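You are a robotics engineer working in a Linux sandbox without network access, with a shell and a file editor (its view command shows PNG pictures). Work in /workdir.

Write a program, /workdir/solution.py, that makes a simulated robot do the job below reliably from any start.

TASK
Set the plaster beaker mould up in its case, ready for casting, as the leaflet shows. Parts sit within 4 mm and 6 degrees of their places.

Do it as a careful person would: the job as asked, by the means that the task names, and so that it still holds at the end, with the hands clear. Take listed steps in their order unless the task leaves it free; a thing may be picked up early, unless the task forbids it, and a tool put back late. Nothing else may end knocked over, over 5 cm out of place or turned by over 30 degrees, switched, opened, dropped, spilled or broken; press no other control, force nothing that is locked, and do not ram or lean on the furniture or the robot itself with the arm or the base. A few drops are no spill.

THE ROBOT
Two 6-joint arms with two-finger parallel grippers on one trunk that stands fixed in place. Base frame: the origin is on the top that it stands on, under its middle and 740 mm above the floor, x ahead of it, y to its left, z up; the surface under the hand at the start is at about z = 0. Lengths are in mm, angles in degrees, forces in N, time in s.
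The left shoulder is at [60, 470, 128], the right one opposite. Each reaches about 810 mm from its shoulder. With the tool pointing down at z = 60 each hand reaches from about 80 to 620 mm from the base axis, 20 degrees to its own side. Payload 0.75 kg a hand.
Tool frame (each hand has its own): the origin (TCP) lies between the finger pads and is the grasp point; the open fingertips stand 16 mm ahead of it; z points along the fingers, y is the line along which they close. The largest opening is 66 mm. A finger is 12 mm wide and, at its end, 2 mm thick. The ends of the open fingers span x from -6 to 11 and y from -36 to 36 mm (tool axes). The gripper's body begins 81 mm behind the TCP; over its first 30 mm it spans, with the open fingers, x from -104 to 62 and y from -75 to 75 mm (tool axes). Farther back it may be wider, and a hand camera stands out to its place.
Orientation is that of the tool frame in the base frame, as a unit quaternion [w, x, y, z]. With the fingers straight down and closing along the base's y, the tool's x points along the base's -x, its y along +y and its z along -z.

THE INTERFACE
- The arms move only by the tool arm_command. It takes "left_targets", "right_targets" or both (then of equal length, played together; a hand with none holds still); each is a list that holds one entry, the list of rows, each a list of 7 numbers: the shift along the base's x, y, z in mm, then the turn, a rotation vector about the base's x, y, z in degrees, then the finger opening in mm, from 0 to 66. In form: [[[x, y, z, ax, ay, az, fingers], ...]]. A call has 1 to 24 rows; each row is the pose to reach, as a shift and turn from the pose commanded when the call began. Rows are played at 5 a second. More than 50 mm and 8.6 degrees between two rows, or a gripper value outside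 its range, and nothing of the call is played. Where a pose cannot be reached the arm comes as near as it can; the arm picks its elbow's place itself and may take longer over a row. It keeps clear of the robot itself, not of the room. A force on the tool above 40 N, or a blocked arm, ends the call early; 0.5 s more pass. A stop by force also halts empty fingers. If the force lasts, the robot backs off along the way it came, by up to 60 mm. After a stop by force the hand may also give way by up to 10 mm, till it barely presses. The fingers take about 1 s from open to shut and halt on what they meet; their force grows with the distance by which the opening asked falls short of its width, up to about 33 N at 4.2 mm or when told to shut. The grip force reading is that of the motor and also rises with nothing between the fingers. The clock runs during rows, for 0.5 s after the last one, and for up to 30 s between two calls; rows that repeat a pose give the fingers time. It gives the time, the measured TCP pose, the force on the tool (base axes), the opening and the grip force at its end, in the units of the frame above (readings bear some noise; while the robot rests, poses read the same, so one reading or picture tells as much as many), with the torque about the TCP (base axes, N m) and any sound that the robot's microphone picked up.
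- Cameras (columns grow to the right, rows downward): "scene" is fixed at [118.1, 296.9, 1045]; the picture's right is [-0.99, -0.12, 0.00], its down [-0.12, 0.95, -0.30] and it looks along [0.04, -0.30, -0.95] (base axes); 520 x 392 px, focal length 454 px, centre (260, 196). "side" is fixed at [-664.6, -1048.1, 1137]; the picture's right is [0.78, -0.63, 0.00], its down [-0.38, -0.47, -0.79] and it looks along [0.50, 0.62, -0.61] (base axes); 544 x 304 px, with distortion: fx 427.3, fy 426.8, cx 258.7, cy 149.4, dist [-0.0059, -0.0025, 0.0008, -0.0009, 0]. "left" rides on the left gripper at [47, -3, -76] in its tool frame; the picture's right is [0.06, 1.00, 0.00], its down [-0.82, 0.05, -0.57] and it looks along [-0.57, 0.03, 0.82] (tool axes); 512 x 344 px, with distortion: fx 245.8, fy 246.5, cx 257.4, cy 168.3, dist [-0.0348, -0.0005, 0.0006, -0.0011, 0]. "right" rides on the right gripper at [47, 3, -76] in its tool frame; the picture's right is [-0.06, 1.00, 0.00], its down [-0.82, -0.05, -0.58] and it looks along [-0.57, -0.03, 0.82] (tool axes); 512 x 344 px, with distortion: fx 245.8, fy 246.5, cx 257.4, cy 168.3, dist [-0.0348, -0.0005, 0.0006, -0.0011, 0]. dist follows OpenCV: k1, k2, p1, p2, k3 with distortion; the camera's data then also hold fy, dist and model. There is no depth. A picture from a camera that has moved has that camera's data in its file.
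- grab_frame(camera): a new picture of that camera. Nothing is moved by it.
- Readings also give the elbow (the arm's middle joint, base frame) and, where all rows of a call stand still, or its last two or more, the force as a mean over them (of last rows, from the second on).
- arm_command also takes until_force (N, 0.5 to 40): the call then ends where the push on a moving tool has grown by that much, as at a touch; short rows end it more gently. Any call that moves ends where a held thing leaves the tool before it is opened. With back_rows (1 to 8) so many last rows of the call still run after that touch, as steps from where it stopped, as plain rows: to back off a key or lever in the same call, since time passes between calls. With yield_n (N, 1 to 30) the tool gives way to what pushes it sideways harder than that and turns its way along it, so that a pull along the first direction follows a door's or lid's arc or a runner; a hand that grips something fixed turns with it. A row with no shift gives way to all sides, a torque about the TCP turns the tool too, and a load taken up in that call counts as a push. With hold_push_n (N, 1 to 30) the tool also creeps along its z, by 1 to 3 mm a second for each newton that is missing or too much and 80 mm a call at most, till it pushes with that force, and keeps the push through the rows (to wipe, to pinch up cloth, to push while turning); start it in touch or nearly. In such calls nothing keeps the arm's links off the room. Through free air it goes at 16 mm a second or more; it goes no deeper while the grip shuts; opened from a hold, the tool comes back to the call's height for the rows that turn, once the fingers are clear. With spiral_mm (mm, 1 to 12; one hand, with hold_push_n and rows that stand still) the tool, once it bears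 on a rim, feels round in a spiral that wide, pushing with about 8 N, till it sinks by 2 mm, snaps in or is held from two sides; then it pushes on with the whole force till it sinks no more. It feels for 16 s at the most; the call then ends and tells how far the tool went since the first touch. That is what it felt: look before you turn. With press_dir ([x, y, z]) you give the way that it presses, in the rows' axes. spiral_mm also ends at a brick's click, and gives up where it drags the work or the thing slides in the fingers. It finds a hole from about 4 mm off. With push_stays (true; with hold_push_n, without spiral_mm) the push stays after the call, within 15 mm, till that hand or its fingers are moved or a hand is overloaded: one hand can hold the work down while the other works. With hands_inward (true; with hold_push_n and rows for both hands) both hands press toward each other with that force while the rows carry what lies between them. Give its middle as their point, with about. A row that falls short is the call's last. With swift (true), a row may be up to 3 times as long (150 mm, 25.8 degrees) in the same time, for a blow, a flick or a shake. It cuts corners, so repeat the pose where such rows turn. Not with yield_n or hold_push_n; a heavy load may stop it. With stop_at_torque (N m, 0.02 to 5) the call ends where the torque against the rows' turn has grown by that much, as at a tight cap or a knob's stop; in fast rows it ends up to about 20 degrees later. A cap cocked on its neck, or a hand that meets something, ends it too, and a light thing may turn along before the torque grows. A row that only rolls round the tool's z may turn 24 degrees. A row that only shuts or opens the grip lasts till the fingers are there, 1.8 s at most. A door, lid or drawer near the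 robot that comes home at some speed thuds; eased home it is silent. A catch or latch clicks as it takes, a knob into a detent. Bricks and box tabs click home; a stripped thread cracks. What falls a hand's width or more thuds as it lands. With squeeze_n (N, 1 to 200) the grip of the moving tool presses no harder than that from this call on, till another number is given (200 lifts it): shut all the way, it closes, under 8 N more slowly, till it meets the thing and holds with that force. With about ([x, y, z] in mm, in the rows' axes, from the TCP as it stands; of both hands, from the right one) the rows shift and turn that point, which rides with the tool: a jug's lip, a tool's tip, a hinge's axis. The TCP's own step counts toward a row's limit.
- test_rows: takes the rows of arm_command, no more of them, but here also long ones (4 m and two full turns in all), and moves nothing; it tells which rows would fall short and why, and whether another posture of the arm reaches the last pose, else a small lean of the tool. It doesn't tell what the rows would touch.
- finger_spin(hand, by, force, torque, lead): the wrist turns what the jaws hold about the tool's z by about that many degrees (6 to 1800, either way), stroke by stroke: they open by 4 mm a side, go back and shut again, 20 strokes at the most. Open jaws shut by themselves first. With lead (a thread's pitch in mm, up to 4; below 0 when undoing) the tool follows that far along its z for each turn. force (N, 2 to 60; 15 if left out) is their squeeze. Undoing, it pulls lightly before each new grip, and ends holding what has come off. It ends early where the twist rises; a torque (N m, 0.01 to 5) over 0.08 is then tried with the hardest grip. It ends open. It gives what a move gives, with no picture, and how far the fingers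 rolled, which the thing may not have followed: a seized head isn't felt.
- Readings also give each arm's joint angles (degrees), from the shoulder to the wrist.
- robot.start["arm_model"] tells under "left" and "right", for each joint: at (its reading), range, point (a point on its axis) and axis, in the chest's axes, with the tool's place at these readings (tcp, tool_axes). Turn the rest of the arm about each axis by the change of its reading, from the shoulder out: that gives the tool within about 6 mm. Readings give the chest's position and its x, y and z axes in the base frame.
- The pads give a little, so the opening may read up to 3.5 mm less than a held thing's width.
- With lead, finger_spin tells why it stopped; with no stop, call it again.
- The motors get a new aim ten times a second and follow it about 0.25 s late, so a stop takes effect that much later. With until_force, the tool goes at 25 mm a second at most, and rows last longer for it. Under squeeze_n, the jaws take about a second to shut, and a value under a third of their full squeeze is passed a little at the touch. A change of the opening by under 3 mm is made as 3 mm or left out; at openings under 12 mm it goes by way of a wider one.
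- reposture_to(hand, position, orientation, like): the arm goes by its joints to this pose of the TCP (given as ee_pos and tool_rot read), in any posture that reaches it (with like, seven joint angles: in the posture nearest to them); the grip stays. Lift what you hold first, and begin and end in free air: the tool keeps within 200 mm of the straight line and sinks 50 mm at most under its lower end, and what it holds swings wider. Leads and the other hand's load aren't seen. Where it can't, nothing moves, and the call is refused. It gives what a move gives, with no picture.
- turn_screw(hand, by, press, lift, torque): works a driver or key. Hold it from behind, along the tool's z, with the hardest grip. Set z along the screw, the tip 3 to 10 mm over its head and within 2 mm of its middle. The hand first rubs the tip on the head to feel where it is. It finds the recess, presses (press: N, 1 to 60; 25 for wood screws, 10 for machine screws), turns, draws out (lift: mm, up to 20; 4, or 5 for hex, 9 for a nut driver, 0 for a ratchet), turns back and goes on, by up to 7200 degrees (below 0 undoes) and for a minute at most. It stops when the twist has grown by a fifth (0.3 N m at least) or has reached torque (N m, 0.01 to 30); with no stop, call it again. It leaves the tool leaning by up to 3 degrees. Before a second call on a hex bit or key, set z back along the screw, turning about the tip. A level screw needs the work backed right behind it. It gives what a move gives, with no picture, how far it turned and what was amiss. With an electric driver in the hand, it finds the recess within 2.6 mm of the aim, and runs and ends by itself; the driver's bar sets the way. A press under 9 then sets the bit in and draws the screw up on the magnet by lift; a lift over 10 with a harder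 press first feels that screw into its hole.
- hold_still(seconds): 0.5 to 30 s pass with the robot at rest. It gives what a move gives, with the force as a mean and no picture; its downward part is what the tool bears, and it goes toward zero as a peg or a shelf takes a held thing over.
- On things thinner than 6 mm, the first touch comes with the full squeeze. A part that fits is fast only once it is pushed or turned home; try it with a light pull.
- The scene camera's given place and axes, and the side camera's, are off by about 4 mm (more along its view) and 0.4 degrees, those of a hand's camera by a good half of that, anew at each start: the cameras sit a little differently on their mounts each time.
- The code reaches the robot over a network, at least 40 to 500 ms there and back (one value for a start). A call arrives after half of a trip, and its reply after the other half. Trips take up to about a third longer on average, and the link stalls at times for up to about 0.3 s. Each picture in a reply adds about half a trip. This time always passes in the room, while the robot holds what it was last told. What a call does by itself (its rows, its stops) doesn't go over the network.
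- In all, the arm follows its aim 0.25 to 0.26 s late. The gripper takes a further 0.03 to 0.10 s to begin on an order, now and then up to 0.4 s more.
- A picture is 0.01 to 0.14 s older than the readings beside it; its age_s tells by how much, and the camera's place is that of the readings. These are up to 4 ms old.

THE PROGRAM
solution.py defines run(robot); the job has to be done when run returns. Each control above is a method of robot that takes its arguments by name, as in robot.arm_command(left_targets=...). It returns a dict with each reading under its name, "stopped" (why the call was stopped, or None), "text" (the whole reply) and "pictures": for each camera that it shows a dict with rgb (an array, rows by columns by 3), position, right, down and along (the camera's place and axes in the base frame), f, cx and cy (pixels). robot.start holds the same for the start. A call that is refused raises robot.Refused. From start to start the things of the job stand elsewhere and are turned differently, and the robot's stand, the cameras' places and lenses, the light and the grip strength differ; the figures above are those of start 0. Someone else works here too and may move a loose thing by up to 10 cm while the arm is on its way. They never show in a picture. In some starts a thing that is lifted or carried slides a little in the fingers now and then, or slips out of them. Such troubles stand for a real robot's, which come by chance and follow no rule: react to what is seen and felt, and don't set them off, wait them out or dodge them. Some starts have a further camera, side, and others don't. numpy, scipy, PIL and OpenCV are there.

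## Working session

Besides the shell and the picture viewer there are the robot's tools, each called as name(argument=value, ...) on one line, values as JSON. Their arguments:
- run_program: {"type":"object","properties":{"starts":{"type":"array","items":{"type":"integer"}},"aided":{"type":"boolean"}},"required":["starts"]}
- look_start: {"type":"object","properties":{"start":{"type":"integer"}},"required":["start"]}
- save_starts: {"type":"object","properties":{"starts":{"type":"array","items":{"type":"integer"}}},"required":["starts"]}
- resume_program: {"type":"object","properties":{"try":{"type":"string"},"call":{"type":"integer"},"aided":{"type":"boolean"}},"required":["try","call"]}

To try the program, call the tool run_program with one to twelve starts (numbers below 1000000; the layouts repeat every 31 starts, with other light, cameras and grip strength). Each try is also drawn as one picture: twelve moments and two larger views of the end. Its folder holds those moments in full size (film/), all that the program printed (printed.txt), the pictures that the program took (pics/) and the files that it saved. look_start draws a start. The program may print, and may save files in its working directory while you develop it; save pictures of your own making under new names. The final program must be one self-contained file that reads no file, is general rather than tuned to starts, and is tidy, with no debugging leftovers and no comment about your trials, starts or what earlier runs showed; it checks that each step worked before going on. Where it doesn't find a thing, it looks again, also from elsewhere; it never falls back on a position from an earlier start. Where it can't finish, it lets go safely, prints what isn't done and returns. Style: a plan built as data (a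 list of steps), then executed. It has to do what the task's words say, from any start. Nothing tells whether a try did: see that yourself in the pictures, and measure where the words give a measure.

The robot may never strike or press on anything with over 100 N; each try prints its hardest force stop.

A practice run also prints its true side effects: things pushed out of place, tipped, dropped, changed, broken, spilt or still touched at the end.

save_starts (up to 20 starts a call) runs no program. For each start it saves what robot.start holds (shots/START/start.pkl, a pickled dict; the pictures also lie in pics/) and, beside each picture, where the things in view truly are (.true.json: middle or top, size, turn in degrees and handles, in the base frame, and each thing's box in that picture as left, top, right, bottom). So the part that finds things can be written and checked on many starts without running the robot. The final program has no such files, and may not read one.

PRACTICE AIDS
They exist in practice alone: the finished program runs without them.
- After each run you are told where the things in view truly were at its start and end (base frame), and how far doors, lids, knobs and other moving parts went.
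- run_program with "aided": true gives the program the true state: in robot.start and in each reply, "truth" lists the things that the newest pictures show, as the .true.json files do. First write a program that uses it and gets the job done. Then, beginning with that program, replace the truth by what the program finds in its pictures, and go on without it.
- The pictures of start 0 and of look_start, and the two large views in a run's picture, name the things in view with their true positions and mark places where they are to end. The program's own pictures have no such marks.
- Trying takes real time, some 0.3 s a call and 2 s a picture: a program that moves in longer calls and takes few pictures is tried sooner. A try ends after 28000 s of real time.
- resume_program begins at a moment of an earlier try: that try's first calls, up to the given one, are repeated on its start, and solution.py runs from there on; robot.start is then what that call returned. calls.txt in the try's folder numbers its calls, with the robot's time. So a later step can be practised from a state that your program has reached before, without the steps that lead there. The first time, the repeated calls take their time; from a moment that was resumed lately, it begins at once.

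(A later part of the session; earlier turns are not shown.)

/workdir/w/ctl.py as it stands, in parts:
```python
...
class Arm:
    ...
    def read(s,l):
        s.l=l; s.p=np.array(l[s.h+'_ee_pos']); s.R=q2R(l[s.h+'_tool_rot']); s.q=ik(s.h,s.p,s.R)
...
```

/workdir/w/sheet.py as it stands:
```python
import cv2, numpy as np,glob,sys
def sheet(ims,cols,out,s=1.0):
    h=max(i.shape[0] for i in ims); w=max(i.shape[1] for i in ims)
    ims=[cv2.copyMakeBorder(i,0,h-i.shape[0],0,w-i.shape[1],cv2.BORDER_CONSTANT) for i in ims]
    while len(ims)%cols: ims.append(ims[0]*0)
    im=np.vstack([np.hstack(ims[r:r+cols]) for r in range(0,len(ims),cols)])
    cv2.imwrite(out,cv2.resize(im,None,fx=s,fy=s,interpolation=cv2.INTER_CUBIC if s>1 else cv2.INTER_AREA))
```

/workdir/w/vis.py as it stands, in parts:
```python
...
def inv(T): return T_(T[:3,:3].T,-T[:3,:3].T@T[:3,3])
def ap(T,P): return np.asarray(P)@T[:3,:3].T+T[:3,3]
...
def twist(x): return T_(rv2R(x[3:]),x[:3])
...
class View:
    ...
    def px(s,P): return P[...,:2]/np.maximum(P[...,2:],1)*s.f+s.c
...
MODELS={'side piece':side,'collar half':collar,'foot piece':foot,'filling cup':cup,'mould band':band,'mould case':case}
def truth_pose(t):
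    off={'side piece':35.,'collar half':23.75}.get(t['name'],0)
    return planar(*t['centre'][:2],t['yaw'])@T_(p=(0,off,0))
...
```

View /workdir/w/a.png

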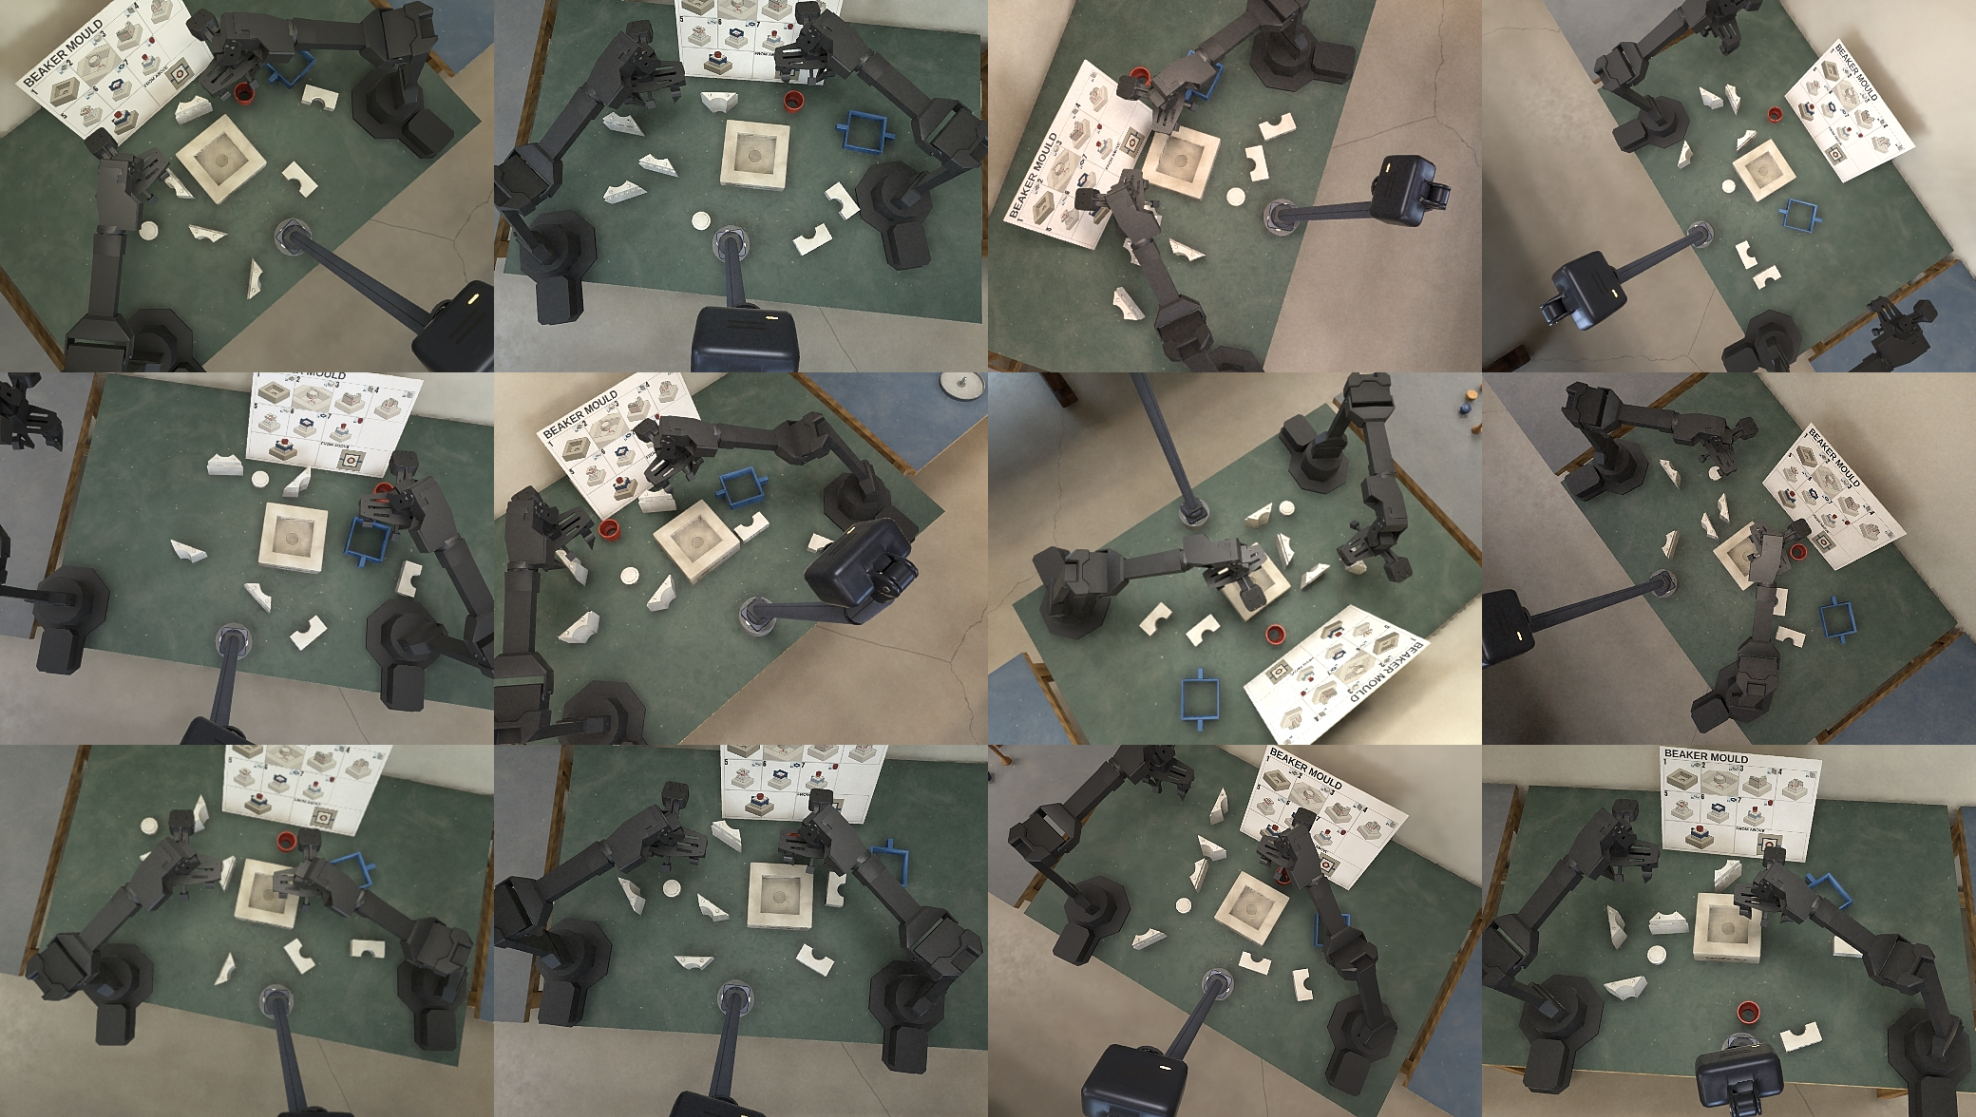

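View /workdir/w/b.png

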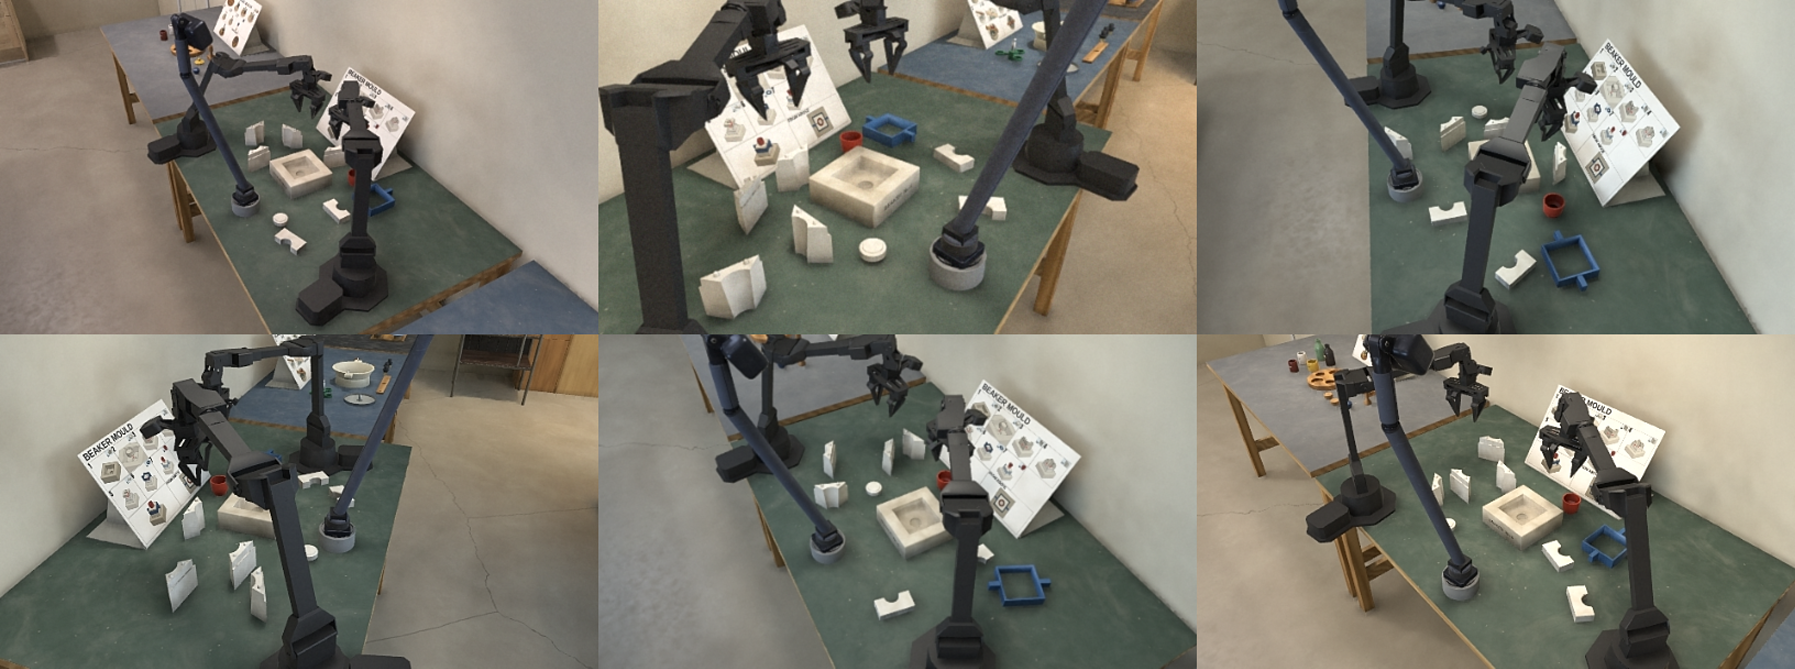

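```bash
cd /workdir; cat > w/t16.py <<'EOF'
exec(open('w/vis.py').read())
import json
np.set_printoptions(precision=2,suppress=True,linewidth=220,sign=' ',floatmode='fixed')
PAR=json.load(open('w/par.json')); M={k:f(**PAR[k]) for k,f in MODELS.items()}
def feats(rgb):
    l=np.log(cv2.GaussianBlur(rgb,(0,0),1)+6); return np.dstack([l[...,1]-(l[...,0]+l[...,2])/2,l[...,0]-l[...,2],l.mean(2)])
ims=[];S={}
for s in range(40):
    st=pickle.load(open(f'shots/{s}/start.pkl','rb')); v=View(st['pictures']['scene']); F=feats(v.rgb)
    g=np.array(np.meshgrid(np.arange(0,500,10),np.arange(-450,450,10),[0])).reshape(3,-1).T; u=v.px(ap(inv(v.T),g)).round().astype(int); u=u[(u>=0).all(1)&(u<[v.w,v.h]).all(1)]
    f=F[u[:,1],u[:,0]]; t=f[f[:,0]>np.percentile(f[:,0],50)]; ref=np.median(t,0); S.setdefault('table',[]).append(np.r_[ref,t.std(0)])
    for t in json.load(open(f'shots/{s}/pics/000_scene.true.json'))['things']:
        if t['name'] not in M or 'box' not in t: continue
        m=M[t['name']]; U=v.px(ap(inv(v.T)@truth_pose(t),m.V)); k=np.zeros((v.h,v.w),np.uint8)
        for q in m.Q: cv2.fillConvexPoly(k,U[q].round().astype(np.int32),1)
        k=cv2.erode(k,np.ones((3,3)))>0
        if k.sum()>10: S.setdefault(t['name'],[]).append(np.median(F[k],0)-ref)
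    for sg in(1,-1):
        u=v.px(ap(inv(v.T),np.array([60,470.*sg,80]))).astype(int)
        if 5<u[0]<v.w-5 and 5<u[1]<v.h-5: S.setdefault('robot',[]).append(np.median(F[u[1]-4:u[1]+5,u[0]-4:u[0]+5],(0,1))-ref)
    if s in(2,6,13,14,17,19):
        D=F-ref; ims+=[np.clip(128+x,0,255).astype(np.uint8) for x in(D[...,0]*600,D[...,1]*200,D[...,2]*100)]
for k,a in S.items(): print(k,*np.percentile(a,[5,25,50,75,95],axis=0),sep='\n   ')
sheet([ims[i*3+j] for j in range(3) for i in range(4)],4,'w/a.png',.9)
EOF
python3 w/t16.py
```

```text
table
   [ 0.09 -0.06  4.47  0.01  0.01  0.10]
   [ 0.10 -0.01  4.49  0.01  0.02  0.12]
   [ 0.11  0.01  4.52  0.01  0.02  0.13]
   [ 0.12  0.05  4.59  0.01  0.02  0.14]
   [ 0.13  0.08  4.70  0.01  0.02  0.15]
foot piece
   [-0.09  0.04  0.70]
   [-0.09  0.06  0.76]
   [-0.09  0.09  0.83]
   [-0.08  0.10  0.88]
   [-0.08  0.11  0.91]
side piece
   [-0.10  0.01 -0.17]
   [-0.09  0.04  0.44]
   [-0.09  0.06  0.56]
   [-0.08  0.08  0.67]
   [-0.08  0.10  0.76]
collar half
   [-0.10  0.03  0.43]
   [-0.09  0.06  0.74]
   [-0.09  0.08  0.83]
   [-0.09  0.09  0.88]
   [-0.08  0.10  0.92]
mould band
   [-0.10 -0.61 -0.45]
   [-0.10 -0.51 -0.31]
   [-0.09 -0.35 -0.23]
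   [-0.09 -0.06 -0.13]
   [-0.06  0.02  0.00]
filling cup
   [-0.41  0.09 -0.77]
   [-0.39  0.54 -0.57]
   [-0.37  0.86 -0.47]
   [-0.26  0.91 -0.38]
   [-0.11  0.98 -0.11]
mould case
   [-0.08  0.11  0.20]
   [-0.08  0.16  0.55]
   [-0.08  0.17  0.64]
   [-0.08  0.17  0.70]
   [-0.08  0.18  0.73]
robot
   [-0.12 -0.08 -1.12]
   [-0.11 -0.00 -0.94]
   [-0.10  0.03 -0.67]
   [-0.09  0.07 -0.50]
   [-0.07  0.10 -0.33]
```

View /workdir/w/a.png

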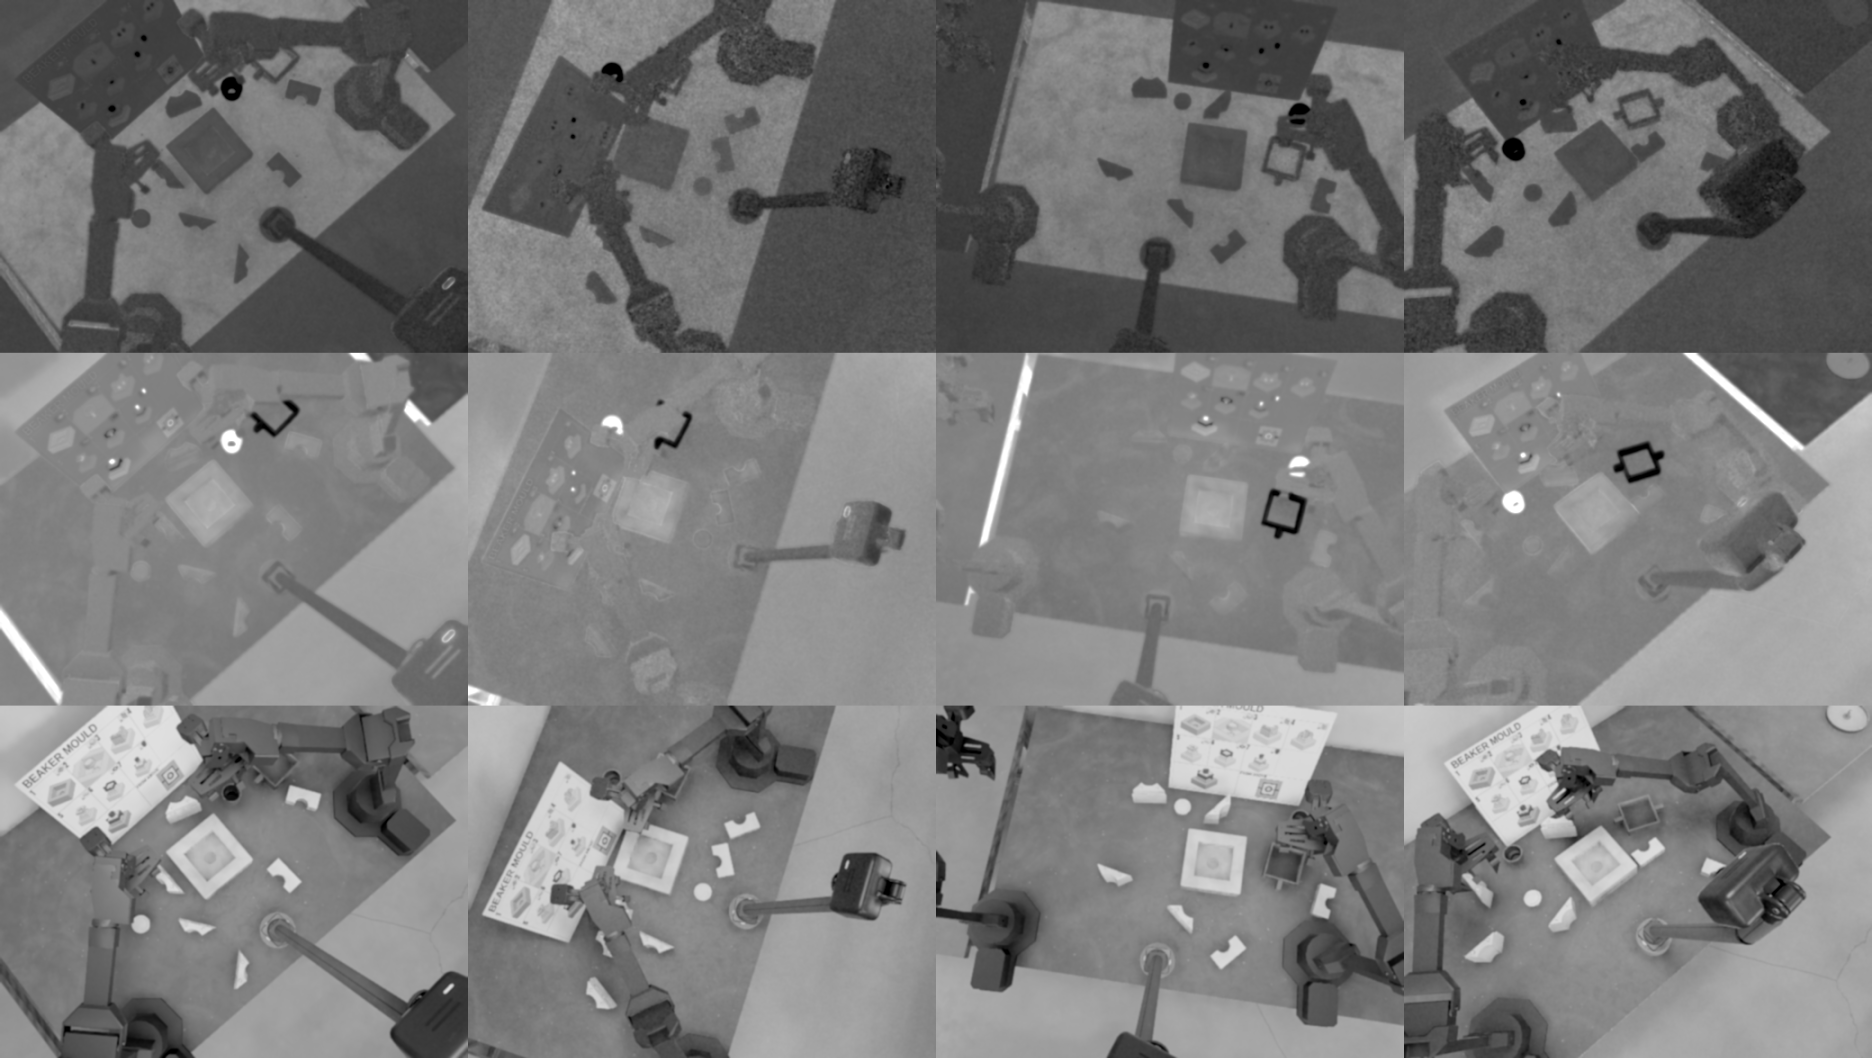

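```bash
mkdir -p /workdir/src; cd /workdir/src; cat > a_geometry.py <<'EOF'
"""Sets the plaster beaker mould up in its case, as its leaflet shows.

The parts are found by fitting their shapes to the cameras' pictures. One Kalman
filter keeps their poses together with the errors of both arms and all cameras,
so that a part can be brought to its place more finely than the arms read.
Lengths are in mm and angles in degrees; a pose is a 4 x 4 matrix, and a twist
is a shift followed by a rotation vector.
"""
import itertools
from dataclasses import dataclass

import cv2
import numpy as np
from scipy.spatial.transform import Rotation

RADIAN = np.pi / 180


class Setback(Exception):
    """Something is not as expected; the step is to be taken up afresh."""


# ---------------------------------------------------------------- poses

def shift(x=0.0, y=0.0, z=0.0):
    pose = np.eye(4)
    pose[:3, 3] = x, y, z
    return pose


def turn(axis, angle):
    pose = np.eye(4)
    i, j = {'x': (1, 2), 'y': (2, 0), 'z': (0, 1)}[axis]
    pose[i, i] = pose[j, j] = np.cos(angle * RADIAN)
    pose[j, i] = np.sin(angle * RADIAN)
    pose[i, j] = -pose[j, i]
    return pose


def standing(x, y, yaw, z=0.0):
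    return shift(x, y, z) @ turn('z', yaw)


def pose_from(rotation, position):
    pose = shift(*position)
    pose[:3, :3] = rotation
    return pose


def from_twist(twist):
    return pose_from(cv2.Rodrigues(np.asarray(twist[3:], float) * RADIAN)[0], twist[:3])


def to_twist(pose):
    return np.r_[pose[:3, 3], Rotation.from_matrix(pose[:3, :3]).as_rotvec(degrees=True)]


def inverse(pose):
    return pose_from(pose[:3, :3].T, -pose[:3, :3].T @ pose[:3, 3])


def carry(pose, points):
    return np.asarray(points) @ pose[:3, :3].T + pose[:3, 3]


def adjoint(pose):
    """Matrix that rewrites a small twist from this pose's frame into its parent's."""
    matrix = np.zeros((6, 6))
    x, y, z = pose[:3, 3] * RADIAN
    matrix[:3, :3] = matrix[3:, 3:] = pose[:3, :3]
    matrix[:3, 3:] = np.array([[0, -z, y], [z, 0, -x], [-y, x, 0]]) @ pose[:3, :3]
    return matrix


def yaw_of(pose):
    return np.arctan2(pose[1, 0], pose[0, 0]) / RADIAN


def lean_of(pose):
    return np.arccos(np.clip(pose[2, 2], -1, 1)) / RADIAN


def unit(vectors):
    return vectors / np.maximum(np.linalg.norm(vectors, axis=-1, keepdims=True), 1e-9)


def ramp(value, low, high):
    return np.clip((value - low) / (high - low), 0, 1)


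# ---------------------------------------------------------------- shapes

class Shape:
    """A solid of quads, lofted through rings of points that run anticlockwise.

    A loft that ends on its first ring is a tube; any other gets two lids.
    """

    def __init__(self, *lofts):
        corners, quads = [], []
        for loft in lofts:
            tube = np.array_equal(loft[0], loft[-1])
            rings = np.array(loft[:-1] if tube else loft, float)
            count, size = rings.shape[:2]
            index = sum(map(len, corners)) + np.arange(count * size).reshape(count, size)
            corners.append(rings.reshape(-1, 3))
            for i in range(len(loft) - 1):
                low, high = index[i], index[(i + 1) % count]
                quads += zip(low, np.roll(low, -1), np.roll(high, -1), high)
            if not tube:
                for lid in (index[-1], index[0, ::-1]):
                    quads += [(lid[k], lid[k + 1], lid[-2 - k], lid[-1 - k]) for k in range(size // 2 - 1)]
        self.corners, self.quads = np.vstack(corners), np.array(quads)
        self.triangles = np.vstack([self.quads[:, [0, 1, 2]], self.quads[:, [0, 2, 3]]])
        a, b, c, d = self.corners[self.quads.T]
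        self.normals = unit(np.cross(c - a, d - b))
        face = {(quad[k - 1], quad[k]): f for f, quad in enumerate(quads) for k in range(4)}
        edges = np.array([(i, j, f, face[j, i]) for (i, j), f in face.items() if i < j])
        flatness = (self.normals[edges[:, 2]] * self.normals[edges[:, 3]]).sum(1)
        self.edges = edges[flatness < 0.9999]
        self.sharp = flatness[flatness < 0.9999] < 0.8
        self.low, self.high = self.corners.min(0), self.corners.max(0)
        self.skeleton = self._skeleton()

    def _skeleton(self):
        """Points some mm apart along the creases, for judging clearances."""
        ends = self.corners[self.edges[self.sharp, :2]]
        points = [np.linspace(a, b, 2 + int(np.linalg.norm(b - a) / 14)) for a, b in ends]
        points = np.vstack([self.corners, *points])
        return points[np.unique(np.round(points / 7), axis=0, return_index=True)[1]]


def ring(outline, z):
    return np.c_[outline, np.full(len(outline), z)]


def arc(radius, start, end, count):
    angles = np.linspace(start, end, count) * RADIAN
    return radius * np.c_[np.cos(angles), np.sin(angles)]


def circle(radius, count=32):
    return arc(radius, 0, 360, count + 1)[:-1]


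def oblong(x0, x1, y0, y1):
    return np.array([[x1, y0], [x1, y1], [x0, y1], [x0, y0]], float)


def square(half):
    return oblong(-half, half, -half, half)


def rounded_square(half, radius):
    centres = oblong(-1, 1, -1, 1)[[1, 2, 3, 0]] * (half - radius)
    return np.vstack([centre + arc(radius, 90 * k, 90 * k + 90, 6) for k, centre in enumerate(centres)])


def block(x0, x1, y0, y1, z0, z1):
    return [ring(oblong(x0, x1, y0, y1), z) for z in (z0, z1)]


def turned(profile, centre=(0, 0), count=32):
    return [ring(circle(radius, count) + centre, z) for radius, z in profile]


def side_section(outer, cavity):
    return np.vstack([np.linspace((-outer, -outer), (outer, -outer), 9), arc(cavity, -45, -135, 9)])


def collar_section():
    notch = np.vstack([(47.5, 0), arc(20.5, 0, -180, 17), (-47.5, 0)])
    return np.vstack([np.c_[notch[::-1, 0], np.full(len(notch), -47.5)], notch])


def case_loft():
    def wall(inset, z):
        return ring(rounded_square(87.7 - inset, 4 - inset), z)

    def pocket(z):
        return ring(rounded_square(POCKET, 0.02), z)

    recess = arc(17.4, 7.5, 352.5, 24)
    quarter = arc(2.9, 0, 90, 5)
    return ([wall(2.9 - x, 2.9 - y) for x, y in quarter[::-2]]
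            + [wall(2.9 - x, RIM - 2.9 + y) for x, y in quarter]
            + [pocket(RIM), pocket(FLOOR), ring(recess, FLOOR), ring(recess, FLOOR - 9)])


@dataclass(frozen=True, eq=False)
class Kind:
    """A kind of thing. The origin of a mould part lies on the mould's axis, at its bottom."""
    name: str
    shape: Shape
    paint: str            # its colour class in a picture
    top: np.ndarray       # outline of its top face
    base: np.ndarray      # outline of a section low down
    period: int           # the turn after which it looks the same; 0 if it is round


RIM, FLOOR, POCKET = 62.0, 27.0, 53.0
SHOULDER_HEIGHT, SIDE_HEIGHT, COLLAR_HEIGHT, PEG_HEIGHT, SPIGOT_HEIGHT = 65.3, 84.7, 24.0, 8.0, 13.2

CASE = Kind('case', Shape(case_loft()), 'plaster', ring(square(86), RIM), ring(square(86), 2), 90)
FOOT = Kind('foot piece',
            Shape(turned([(15, 0), (15, 8), (25.2, 8), (25.2, 21), (19.2, 21), (19.2, 26)])),
            'plaster', ring(circle(25), 21), ring(circle(25), 8), 0)
SIDE = Kind('side piece',
            Shape([ring(side_section(*size), z) for *size, z in
                   [(51.7, 25.6, 0), (51.7, 31.15, 65.3), (47.5, 31.151, 65.3), (47.5, 32.8, 84.7)]],
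                  *[turned([(5.15, 84.69), (2.7, 90.8)], (x, -39.9), 12) for x in (-24, 24)]),
            'plaster', ring(side_section(47.5, 32.8), 84.7), ring(side_section(51.7, 25.6), 2), 360)
COLLAR = Kind('collar half', Shape([ring(collar_section(), z) for z in (0, 24)]),
              'plaster', ring(collar_section(), 24), ring(collar_section(), 2), 360)
BAND_OUTLINE = np.array([(54, -54), (54, -6.5), (83.5, -6.5), (83.5, 6.5), (54, 6.5), (54, 54)])
BAND_OUTLINE = np.vstack([BAND_OUTLINE, -BAND_OUTLINE])
BAND = Kind('band',
            Shape([ring(square(half), z) for half, z in [(53.8, 0), (53.8, 32), (48.8, 32), (48.8, 0), (53.8, 0)]],
                  block(53.8, 83.4, -6.5, 6.5, 9.4, 31.2), block(-83.4, -53.8, -6.5, 6.5, 9.4, 31.2)),
            'blue', ring(BAND_OUTLINE, 32), ring(BAND_OUTLINE, 12), 180)
CUP = Kind('filling cup',
           Shape(turned([(18.5, 0), (18.8, 13.2), (25.1, 13.2), (28.7, 50), (25.2, 50),
                         (23.1, 21.6), (16.4, 15.7), (16.4, 0), (18.5, 0)])),
           'red', ring(circle(28.7), 50), ring(circle(25), 14), 0)
LEAFLET_FACE = np.array([(210, -96, 0), (210, 76, 245), (-210, 76, 245), (-210, -96, 0)], float)
LEAFLET = Kind('leaflet', Shape([LEAFLET_FACE + (0, 3, 0), LEAFLET_FACE]),
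               'plaster', LEAFLET_FACE, LEAFLET_FACE, 360)

# The robot, as far as it hides or may touch things. A finger is given from its inner tip face.
FINGER_SECTIONS = [(-79, -22, 22, 5, 31), (-58, -29, 30, 4.5, 31), (-43, -28, 31, 4, 29), (-31, -21, 21.5, 3.5, 24),
                   (-19, -16, 17, 2.5, 18), (0, -9.5, 13, 0.8, 10), (18.8, -3, 9, -0.6, 2.2)]
FINGERS = {side: Shape([ring(oblong(x0, x1, *sorted((side * y0, side * y1))), z)
                        for z, x0, x1, y0, y1 in FINGER_SECTIONS]) for side in (-1, 1)}
FINGER_TIP = shift(2.5, 0, 16)
FINGER_EDGE = np.array([(15.5, 16.82, -19.2), (7.7, 1.09, 18.4), (7.45, 0.08, 16.1), (-1.6, 0, 16), (-16, 3.96, -24.2)])
GRIPPER_BLOCKS = [(-27, 24, -78, 78, -107, -78), (24, 63, -14, 14, -102, -74), (-112, -30, -24, 24, -146, -97),
                  (-38, 34, -32, 32, -235, -105)]
GRIPPER = [Shape(block(*size)) for size in GRIPPER_BLOCKS]
FOREARM = Shape(block(-30, 30, -36, 36, -30, 300))
UPPER_ARM = [Shape(block(-22, 22, -30, 30, 0, 330)), Shape(block(0, 85, -48, 48, 250, 335))]
ARM_BASE = [Shape(block(-190, 100, -100, 100, -128, -104)), Shape(block(-190, 62, -62, 62, -128, -50)),
            Shape(block(-48, 48, -55, 55, -50, 40))]
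MAST = [(Shape(block(-48, 48, -48, 48, 0, 60)), np.eye(4)),
        (Shape(block(-32, 32, -32, 32, 0, 620)), shift(0, 0, 60) @ turn('y', -25))]
DOWN = turn('y', 180)


EOF
cat > b_vision.py <<'EOF'
# ---------------------------------------------------------------- pictures

def read_at(image, pixels, outside=0.0):
    pixels = np.atleast_2d(pixels).astype(np.float32)
    grid = pixels if pixels.ndim == 3 else pixels[None]
    values = cv2.remap(image, grid, None, cv2.INTER_LINEAR, borderValue=(outside,) * 3)
    return values if pixels.ndim == 3 else values[0]


def blur(image, sigma):
    return cv2.GaussianBlur(image, (0, 0), sigma)


def camera_pose(picture):
    axes = np.array([picture['right'], picture['down'], picture['along']]).T
    return pose_from(Rotation.from_matrix(axes).as_matrix(), picture['position'])


class View:
    """An undistorted picture. Its paint maps are 1 on a colour class and -1 on the green table."""

    def __init__(self, picture):
        self.focal = np.array([picture['f'], picture.get('fy', picture['f'])])
        self.centre = np.array([picture['cx'], picture['cy']]) - 0.5
        rgb = np.ascontiguousarray(picture['rgb'], np.float32)
        self.size = np.array(rgb.shape[1::-1])
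        if picture.get('dist') is not None:
            lens = np.array([[self.focal[0], 0, self.centre[0]], [0, self.focal[1], self.centre[1]], [0, 0, 1]])
            maps = cv2.initUndistortRectifyMap(lens, np.array(picture['dist'], float), None, lens,
                                               rgb.shape[1::-1], cv2.CV_32FC1)
            rgb = np.clip(cv2.remap(rgb, *maps, cv2.INTER_CUBIC, borderMode=cv2.BORDER_REPLICATE), 0, 255)
        self.rgb = blur(rgb, 0.7)
        red, green, blue = np.log(blur(rgb, 1.0) + 6).transpose(2, 0, 1)
        greenness, warmth, light = green - (red + blue) / 2, red - blue, (red + green + blue) / 3
        on_table = (greenness > 0.07) & (abs(warmth) < 0.25) & (light > 3.7)
        table_green, table_light = ((np.median(greenness[on_table]), np.median(light[on_table]))
                                    if on_table.mean() > 0.03 else (0.11, 4.2))
        blueness = ramp(-warmth, 0.22, 0.42)
        redness = ramp(warmth, 0.35, 0.6) * ramp(-greenness, 0.05, 0.15)
        plain = (1 - blueness) * (1 - redness)
        table = plain * ramp(greenness - table_green, -0.062, -0.028) * ramp(table_light - light, -0.6, -0.4)
        plaster = plain * (1 - table) * ramp(light - table_light, -0.3, 0.0)
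        self.paint = {'plaster': plaster - table, 'blue': blueness - table, 'red': redness - table,
                      'black': ramp(table_light - light, -0.3, 0.8) * 2 - 1}
        self.glow = {'plaster': plaster * ramp(light, table_light - 0.3, np.percentile(light, 99.5)),
                     'blue': blueness, 'red': redness}
        for maps in (self.paint, self.glow):
            maps.update({name: image.astype(np.float32) for name, image in maps.items()})
        self._ridges = None

    def project(self, points):
        return points[..., :2] / np.maximum(points[..., 2:], 1) * self.focal + self.centre

    def rays(self, pixels):
        return np.c_[(pixels - self.centre) / self.focal, np.ones(len(pixels))]

    def shows(self, pixels, margin=4):
        return ((pixels > margin) & (pixels < self.size - 1 - margin)).all(-1)

    def ridges(self):
        """Edge strength from 0 to 1, for eight directions of the edge's normal."""
        if self._ridges is None:
            gx, gy = (cv2.Sobel(self.rgb, cv2.CV_32F, *order, ksize=3) / 8 for order in ((1, 0), (0, 1)))
            xx, xy, yy = (gx * gx).mean(2), (gx * gy).mean(2), (gy * gy).mean(2)
            along = [c * c * xx + 2 * c * s * xy + s * s * yy for c, s in arc(1, 0, 157.5, 8).tolist()]
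            self._ridges = [ramp(np.sqrt(np.maximum(7 * a - 6 * (xx + yy), 0)), 1, 7) for a in along]
        return self._ridges

    def nearest_edge(self, pixels, normals, reach):
        """Offset along each normal of the likeliest edge within reach, and its strength."""
        steps = np.arange(-reach - 1.5, reach + 1.51, 0.5)
        line = pixels[:, None] + normals[:, None] * steps[:, None]
        across = normals[:, None, ::-1] * (-1.2, 1.2)
        profile = (read_at(self.rgb, line - across) + read_at(self.rgb, line) + read_at(self.rgb, line + across)) / 3
        slope = np.linalg.norm(profile[:, 2:] - profile[:, :-2], axis=2) / 1.73
        slope *= self.shows(line[:, 1:-1], 1.5)
        before, at, after = slope[:, :-2], slope[:, 1:-1], slope[:, 2:]
        merit = (at >= before) * (at > after) * np.sqrt(at) * np.exp(-0.5 * (steps[2:-2] / (0.6 * reach)) ** 2)
        best = np.arange(len(pixels)), merit.argmax(1)
        bend = np.minimum(before[best] - 2 * at[best] + after[best], -1e-6)
        fine = 0.25 * np.clip((before[best] - after[best]) / bend, -1, 1)
        return steps[2:-2][best[1]] + fine, at[best] * (merit[best] > 0)


class Blockers:
    """The faces that solids turn to a camera, for telling what they hide."""

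    def __init__(self, solids):
        self.solids = []
        for shape, pose in solids:
            faces = carry(pose, shape.corners)[shape.triangles]
            normals = np.cross(faces[:, 1] - faces[:, 0], faces[:, 2] - faces[:, 0])
            depths = (normals * faces[:, 0]).sum(1)
            front = (depths < -1e-6) & (faces[:, :, 2].max(1) > 5)
            if front.any():
                faces = faces[front]
                flat = faces[:, :, :2] / np.maximum(faces[:, :, 2:], 0.01)
                sides = np.cross(faces, np.roll(faces, -1, 1)).transpose(1, 2, 0).astype(np.float32)
                self.solids.append((flat.min((0, 1)), flat.max((0, 1)), sides, normals[front], depths[front]))

    def hide(self, points):
        rays = points / points[:, 2:]
        hidden = np.zeros(len(points), bool)
        for low, high, sides, normals, depths in self.solids:
            near = np.flatnonzero(~hidden & ((rays[:, :2] >= low) & (rays[:, :2] <= high)).all(1))
            ray, face = np.nonzero((rays[near].astype(np.float32) @ sides <= 0).all(0))
            ray = near[ray]
            depth = depths[face] / np.minimum((rays[ray] * normals[face]).sum(1), -1e-9)
            hidden[ray[depth < points[ray, 2] - 1]] = True
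        return hidden


@dataclass(frozen=True)
class Match:
    """How well a thing's edges lie on a picture."""
    samples: int = 0
    sharp: float = 0.0      # share of the samples that lie on an edge
    filled: float = 0.0     # from -1 (table inside its outline) to 1 (its own colour)

    @property
    def seen(self):
        return self.samples >= 25

    @property
    def good(self):
        return self.seen and self.sharp > 0.42 and self.filled > 0.2

    @property
    def bad(self):
        return self.seen and (self.sharp < 0.3 or self.filled < -0.1)


class Edges:
    """Points along the edges of one thing that a camera should see, in the thing's frame."""

    def __init__(self, view, paint, points, tangents, outer):
        self.view, self.paint, self.points, self.tangents, self.outer = view, paint, points, tangents, outer

    @classmethod
    def of_shape(cls, view, kind, pose, blockers):
        shape = kind.shape
        corners = carry(pose, shape.corners)
        front = (shape.normals @ pose[:3, :3].T * corners[shape.quads[:, 0]]).sum(1) < 0
        left, right = front[shape.edges[:, 2]], front[shape.edges[:, 3]]
        chosen = ((left != right) | (shape.sharp & left)) & (corners[shape.edges[:, :2], 2].min(1) > 10)
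        ends = np.where(left[:, None], shape.edges[:, :2], shape.edges[:, 1::-1])[chosen]
        pixels = view.project(corners)
        lengths = np.minimum(np.linalg.norm(pixels[ends[:, 1]] - pixels[ends[:, 0]], axis=1), 900)
        run = np.r_[0, np.cumsum(lengths)]
        marks = np.arange(0.5, run[-1], np.clip(run[-1] / 250, 2, 5))
        edge = np.searchsorted(run, marks) - 1
        start, end = shape.corners[ends[edge].T]
        points = start + (end - start) * ((marks - run[edge]) / lengths[edge])[:, None]
        keep = view.shows(view.project(carry(pose, points)))
        keep[keep] = ~blockers.hide(carry(pose, points[keep]))
        edges = cls(view, kind.paint, points[keep], unit(end - start)[keep], (left != right)[chosen][edge][keep])
        pixels, normals = edges.project(pose)
        edges.outer &= ~blockers.hide(view.rays(pixels + 2.5 * normals) * 5000)
        return edges

    @classmethod
    def of_fingers(cls, view, opening):
        points, tangents = [], []
        for side in (-1, 1):
            line = (FINGER_EDGE + (0, opening / 2, 0)) * (1, side, 1)
            for i, first, last, count in ((0, 0.35, 0.95, 14), (2, 0.15, 0.85, 6), (3, 0.06, 0.8, 16)):
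                points += list(line[i] + np.linspace(first, last, count)[:, None] * (line[i + 1] - line[i]))
                tangents += [unit(line[i + 1] - line[i]) * side] * count
        return cls(view, 'black', np.array(points), np.array(tangents), np.ones(len(points), bool))

    def project(self, pose):
        """Pixels and outward normals, with the thing at this pose before the camera."""
        pixels = self.view.project(carry(pose, self.points))
        along = unit(self.view.project(carry(pose, self.points + 0.1 * self.tangents)) - pixels)
        return pixels, along[:, ::-1] * (-1, 1)

    def equations(self, pose, reach):
        """Normal equations for the twist of the thing that brings its edges onto the picture's."""
        pixels, normals = self.project(pose)
        offsets, strengths = self.view.nearest_edge(pixels, normals, reach)
        points = carry(pose, self.points)
        gain = normals * self.view.focal / points[:, 2:]
        gain = np.c_[gain, -(gain * points[:, :2]).sum(1) / points[:, 2]] @ pose[:3, :3]
        rows = np.c_[gain, np.cross(self.points, gain) * RADIAN]
        weights = np.minimum(strengths / 10, 1) ** 2 / (1 + (4 * offsets / reach) ** 2) / (reach / 2) ** 2
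        return rows.T @ (rows * weights[:, None]), rows.T @ (weights * offsets)

    def match(self, pose):
        if len(self.points) == 0:
            return Match()
        pixels, normals = self.project(pose)
        offsets, strengths = self.view.nearest_edge(pixels, normals, 2.5)
        weights = np.where(self.outer, 1, 0.5)
        inside = read_at(self.view.paint[self.paint], pixels - 1.5 * normals)
        return Match(len(pixels), np.average((abs(offsets) < 1) * ramp(strengths, 1, 3), weights=weights),
                     np.average(inside, weights=weights))


def seek(view, sighted, covariance, frame):
    """The twist, in a frame given before the camera, that best lays some edges onto the picture.

    It draws twists from the covariance and narrows the draw round the best of them.
    """
    rng = np.random.default_rng(0)
    points = np.vstack([carry(inverse(frame) @ pose, edges.points) for edges, pose in sighted])
    normals = np.vstack([edges.project(pose)[1] for edges, pose in sighted])
    paints = np.concatenate([np.where(edges.outer, edges.paint, '') for edges, _ in sighted])
    some = rng.permutation(len(points))[:220]
    points, normals, paints = points[some], normals[some], paints[some]
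    directions = np.round(np.arctan2(normals[:, 1], normals[:, 0]) * 8 / np.pi).astype(int) % 8
    covariance = covariance + 1e-6 * np.eye(6)
    mean, spread = np.zeros(6), 1.7 * covariance
    for count, width in ((2500, 5), (700, 4), (500, 3), (400, 2), (400, 1.3)):
        twists = mean + rng.standard_normal((count, 6)) @ np.linalg.cholesky(spread).T
        twists[0] = mean
        moved = points @ Rotation.from_rotvec(twists[:, 3:], degrees=True).as_matrix().transpose(0, 2, 1)
        pixels = view.project(carry(frame, moved + twists[:, None, :3]))
        score = -0.004 * (twists @ np.linalg.inv(covariance) * twists).sum(1)
        for k in np.unique(directions):
            ridge = blur(cv2.dilate(view.ridges()[k], None), width)
            score += read_at(ridge, pixels[:, directions == k], 0.1).sum(1) / len(points)
        for paint in set(paints) - {''}:
            image, own = blur(view.paint[paint], 0.7 * width), paints == paint
            inside, outside = (read_at(image, pixels[:, own] + k * width * normals[own]) for k in (-1, 1))
            score += 0.5 * (inside - outside).sum(1) / len(points)
        best = twists[np.argsort(-score)[:20]]
        mean, spread = best[:5].mean(0), np.cov(best.T) + 0.04 * spread
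    return best[0]


def along_outline(outline, count):
    """Evenly spaced points on an outline, and their outward directions."""
    steps = np.roll(outline, -1, 0) - outline
    lengths = np.linalg.norm(steps, axis=1)
    run = np.r_[0, np.cumsum(lengths)]
    marks = (np.arange(count) + 0.5) * run[-1] / count
    k = np.searchsorted(run, marks) - 1
    normal = unit(np.cross(outline, np.roll(outline, -1, 0)).sum(0))
    return outline[k] + steps[k] * ((marks - run[k]) / lengths[k])[:, None], unit(np.cross(steps[k], normal))


def scan(view, camera, kind, cells, yaws, taken, count):
    """The likeliest poses of a thing standing on the table, with its middle in one of the cells."""
    paint, glow = view.paint[kind.paint] * ~taken, view.glow[kind.paint]
    middle = kind.base.mean(0) * (1, 1, 0)
    margin = 14 if kind is LEAFLET else 3
    (top, top_out), (base, base_out) = along_outline(kind.top, 28), along_outline(kind.base, 14)
    cells = carry(inverse(camera), ring(cells, 0)).astype(np.float32), cells
    probes = np.vstack([top - margin * top_out, base - margin * base_out, top + (margin + 2) * top_out]) - middle
    found = []
    for yaw in yaws:
        offsets = (carry(turn('z', yaw), probes) @ camera[:3, :3]).astype(np.float32)
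        likely = np.flatnonzero(read_at(paint, view.project(cells[0][:, None] + offsets[:42:6])).mean(1) > 0.3)[:30000]
        if len(likely):
            pixels = view.project(cells[0][likely, None] + offsets)
            contrast = (read_at(glow, pixels[:, :28]) - read_at(glow, pixels[:, 42:])) * view.shows(pixels[:, 42:], 0)
            score = read_at(paint, pixels[:, :42]).mean(1) + 1.5 * np.clip(contrast, -0.5, 0.5).mean(1)
            found += [(score[k], *cells[1][likely[k]], yaw) for k in np.argsort(-score)[:150]]
    found, poses = np.array(sorted(found, reverse=True)).reshape(-1, 4), []
    while len(found) and len(poses) < count and found[0, 0] > 0.7:
        _, x, y, yaw = found[0]
        poses.append(standing(x, y, yaw) @ shift(*-middle))
        period = kind.period or 1
        apart = abs((found[:, 3] - yaw + period / 2) % period - period / 2)
        found = found[(np.hypot(found[:, 1] - x, found[:, 2] - y) > 7 * margin) | (apart > 35)]
    return poses


def fit_standing(view, camera, kind, pose, solids):
    """Refines the pose of a thing on the table; gives it with its match."""
    free = np.ix_([0, 1, 5], [0, 1, 5])
    for reaches in ((6, 4, 3), (3, 2, 2)):
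        seen = inverse(camera) @ pose
        edges = Edges.of_shape(view, kind, seen, Blockers(solids + [(kind.shape, seen)]))
        if len(edges.points) < 10:
            return pose, Match(), 0.0
        for reach in reaches:
            matrix, vector = edges.equations(inverse(camera) @ pose, reach)
            pose = pose @ standing(*np.linalg.solve(matrix[free] + 0.05 * np.eye(3), vector[[0, 1, 5]]))
    pixels, normals = edges.project(inverse(camera) @ pose)
    beyond = read_at(view.paint[kind.paint], (pixels + 2.5 * normals)[edges.outer]) if edges.outer.any() else [0]
    return pose, edges.match(inverse(camera) @ pose), -np.mean(beyond)


def silhouette(view, solids):
    mask = np.zeros(view.size[::-1], np.uint8)
    for shape, pose in solids:
        corners = carry(pose, shape.corners)
        pixels = np.clip(view.project(corners), -9999, 9999).round().astype(np.int32)
        for quad in shape.quads[corners[shape.quads, 2].min(1) > 5]:
            cv2.fillConvexPoly(mask, pixels[quad], 1)
    return mask > 0


def gap_to(points, shape, pose):
    """Least distance from the points to the box round a shape; below 0 inside it."""
    beyond = abs(carry(inverse(pose), points) - (shape.low + shape.high) / 2) - (shape.high - shape.low) / 2
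    return (np.linalg.norm(np.maximum(beyond, 0), axis=1) + np.minimum(beyond.max(1), 0)).min()


EOF
cd ..; cat > w/t17.py <<'EOF'
import pickle,json,time,sys
exec(open('src/a_geometry.py').read()+open('src/b_vision.py').read()); exec(open('w/sheet.py').read())
np.set_printoptions(precision=2,suppress=True,linewidth=220,sign=' ',floatmode='fixed')
K={'side piece':SIDE,'collar half':COLLAR,'foot piece':FOOT,'filling cup':CUP,'mould band':BAND,'mould case':CASE,'leaflet':LEAFLET}
def tp(t): return standing(*t['centre'][:2],t['yaw'])@shift(0,{'side piece':35.,'collar half':23.75}.get(t['name'],0))
ims=[]
for s in(0,2,3,11,13,14):
    st=pickle.load(open(f'shots/{s}/start.pkl','rb')); c='scene' if s else 'side'; p=st['pictures'][c]; v=View(p); C=camera_pose(p)
    th=json.load(open(f'shots/{s}/pics/000_{c}.true.json'))['things']
    solids=[(K[t['name']].shape,inverse(C)@tp(t)) for t in th]; B=Blockers(solids)
    im=cv2.resize(v.rgb[...,::-1].astype(np.uint8),None,fx=2,fy=2)
    for t in th:
        T=inverse(C)@tp(t); e=Edges.of_shape(v,K[t['name']],T,B); u,n=e.project(T)
        for a,b,o in zip(u,n,e.outer): cv2.circle(im,tuple(((a+b*0+.5)*2-.5).round().astype(int).tolist()),0,(0,0,255) if o else (255,0,255),-1)
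    for sh,T in MAST+[(b,shift(60,y,128)) for b in ARM_BASE for y in(-470,470)]:
        U=(v.project(carry(inverse(C)@T,sh.corners))*2).astype(int)
        for e in sh.edges: cv2.line(im,tuple(U[e[0]].tolist()),tuple(U[e[1]].tolist()),(0,255,255))
    ims.append(im)
sheet(ims,3,'w/a.png',.62)
EOF
python3 w/t17.py
```

```text
(no output)
```

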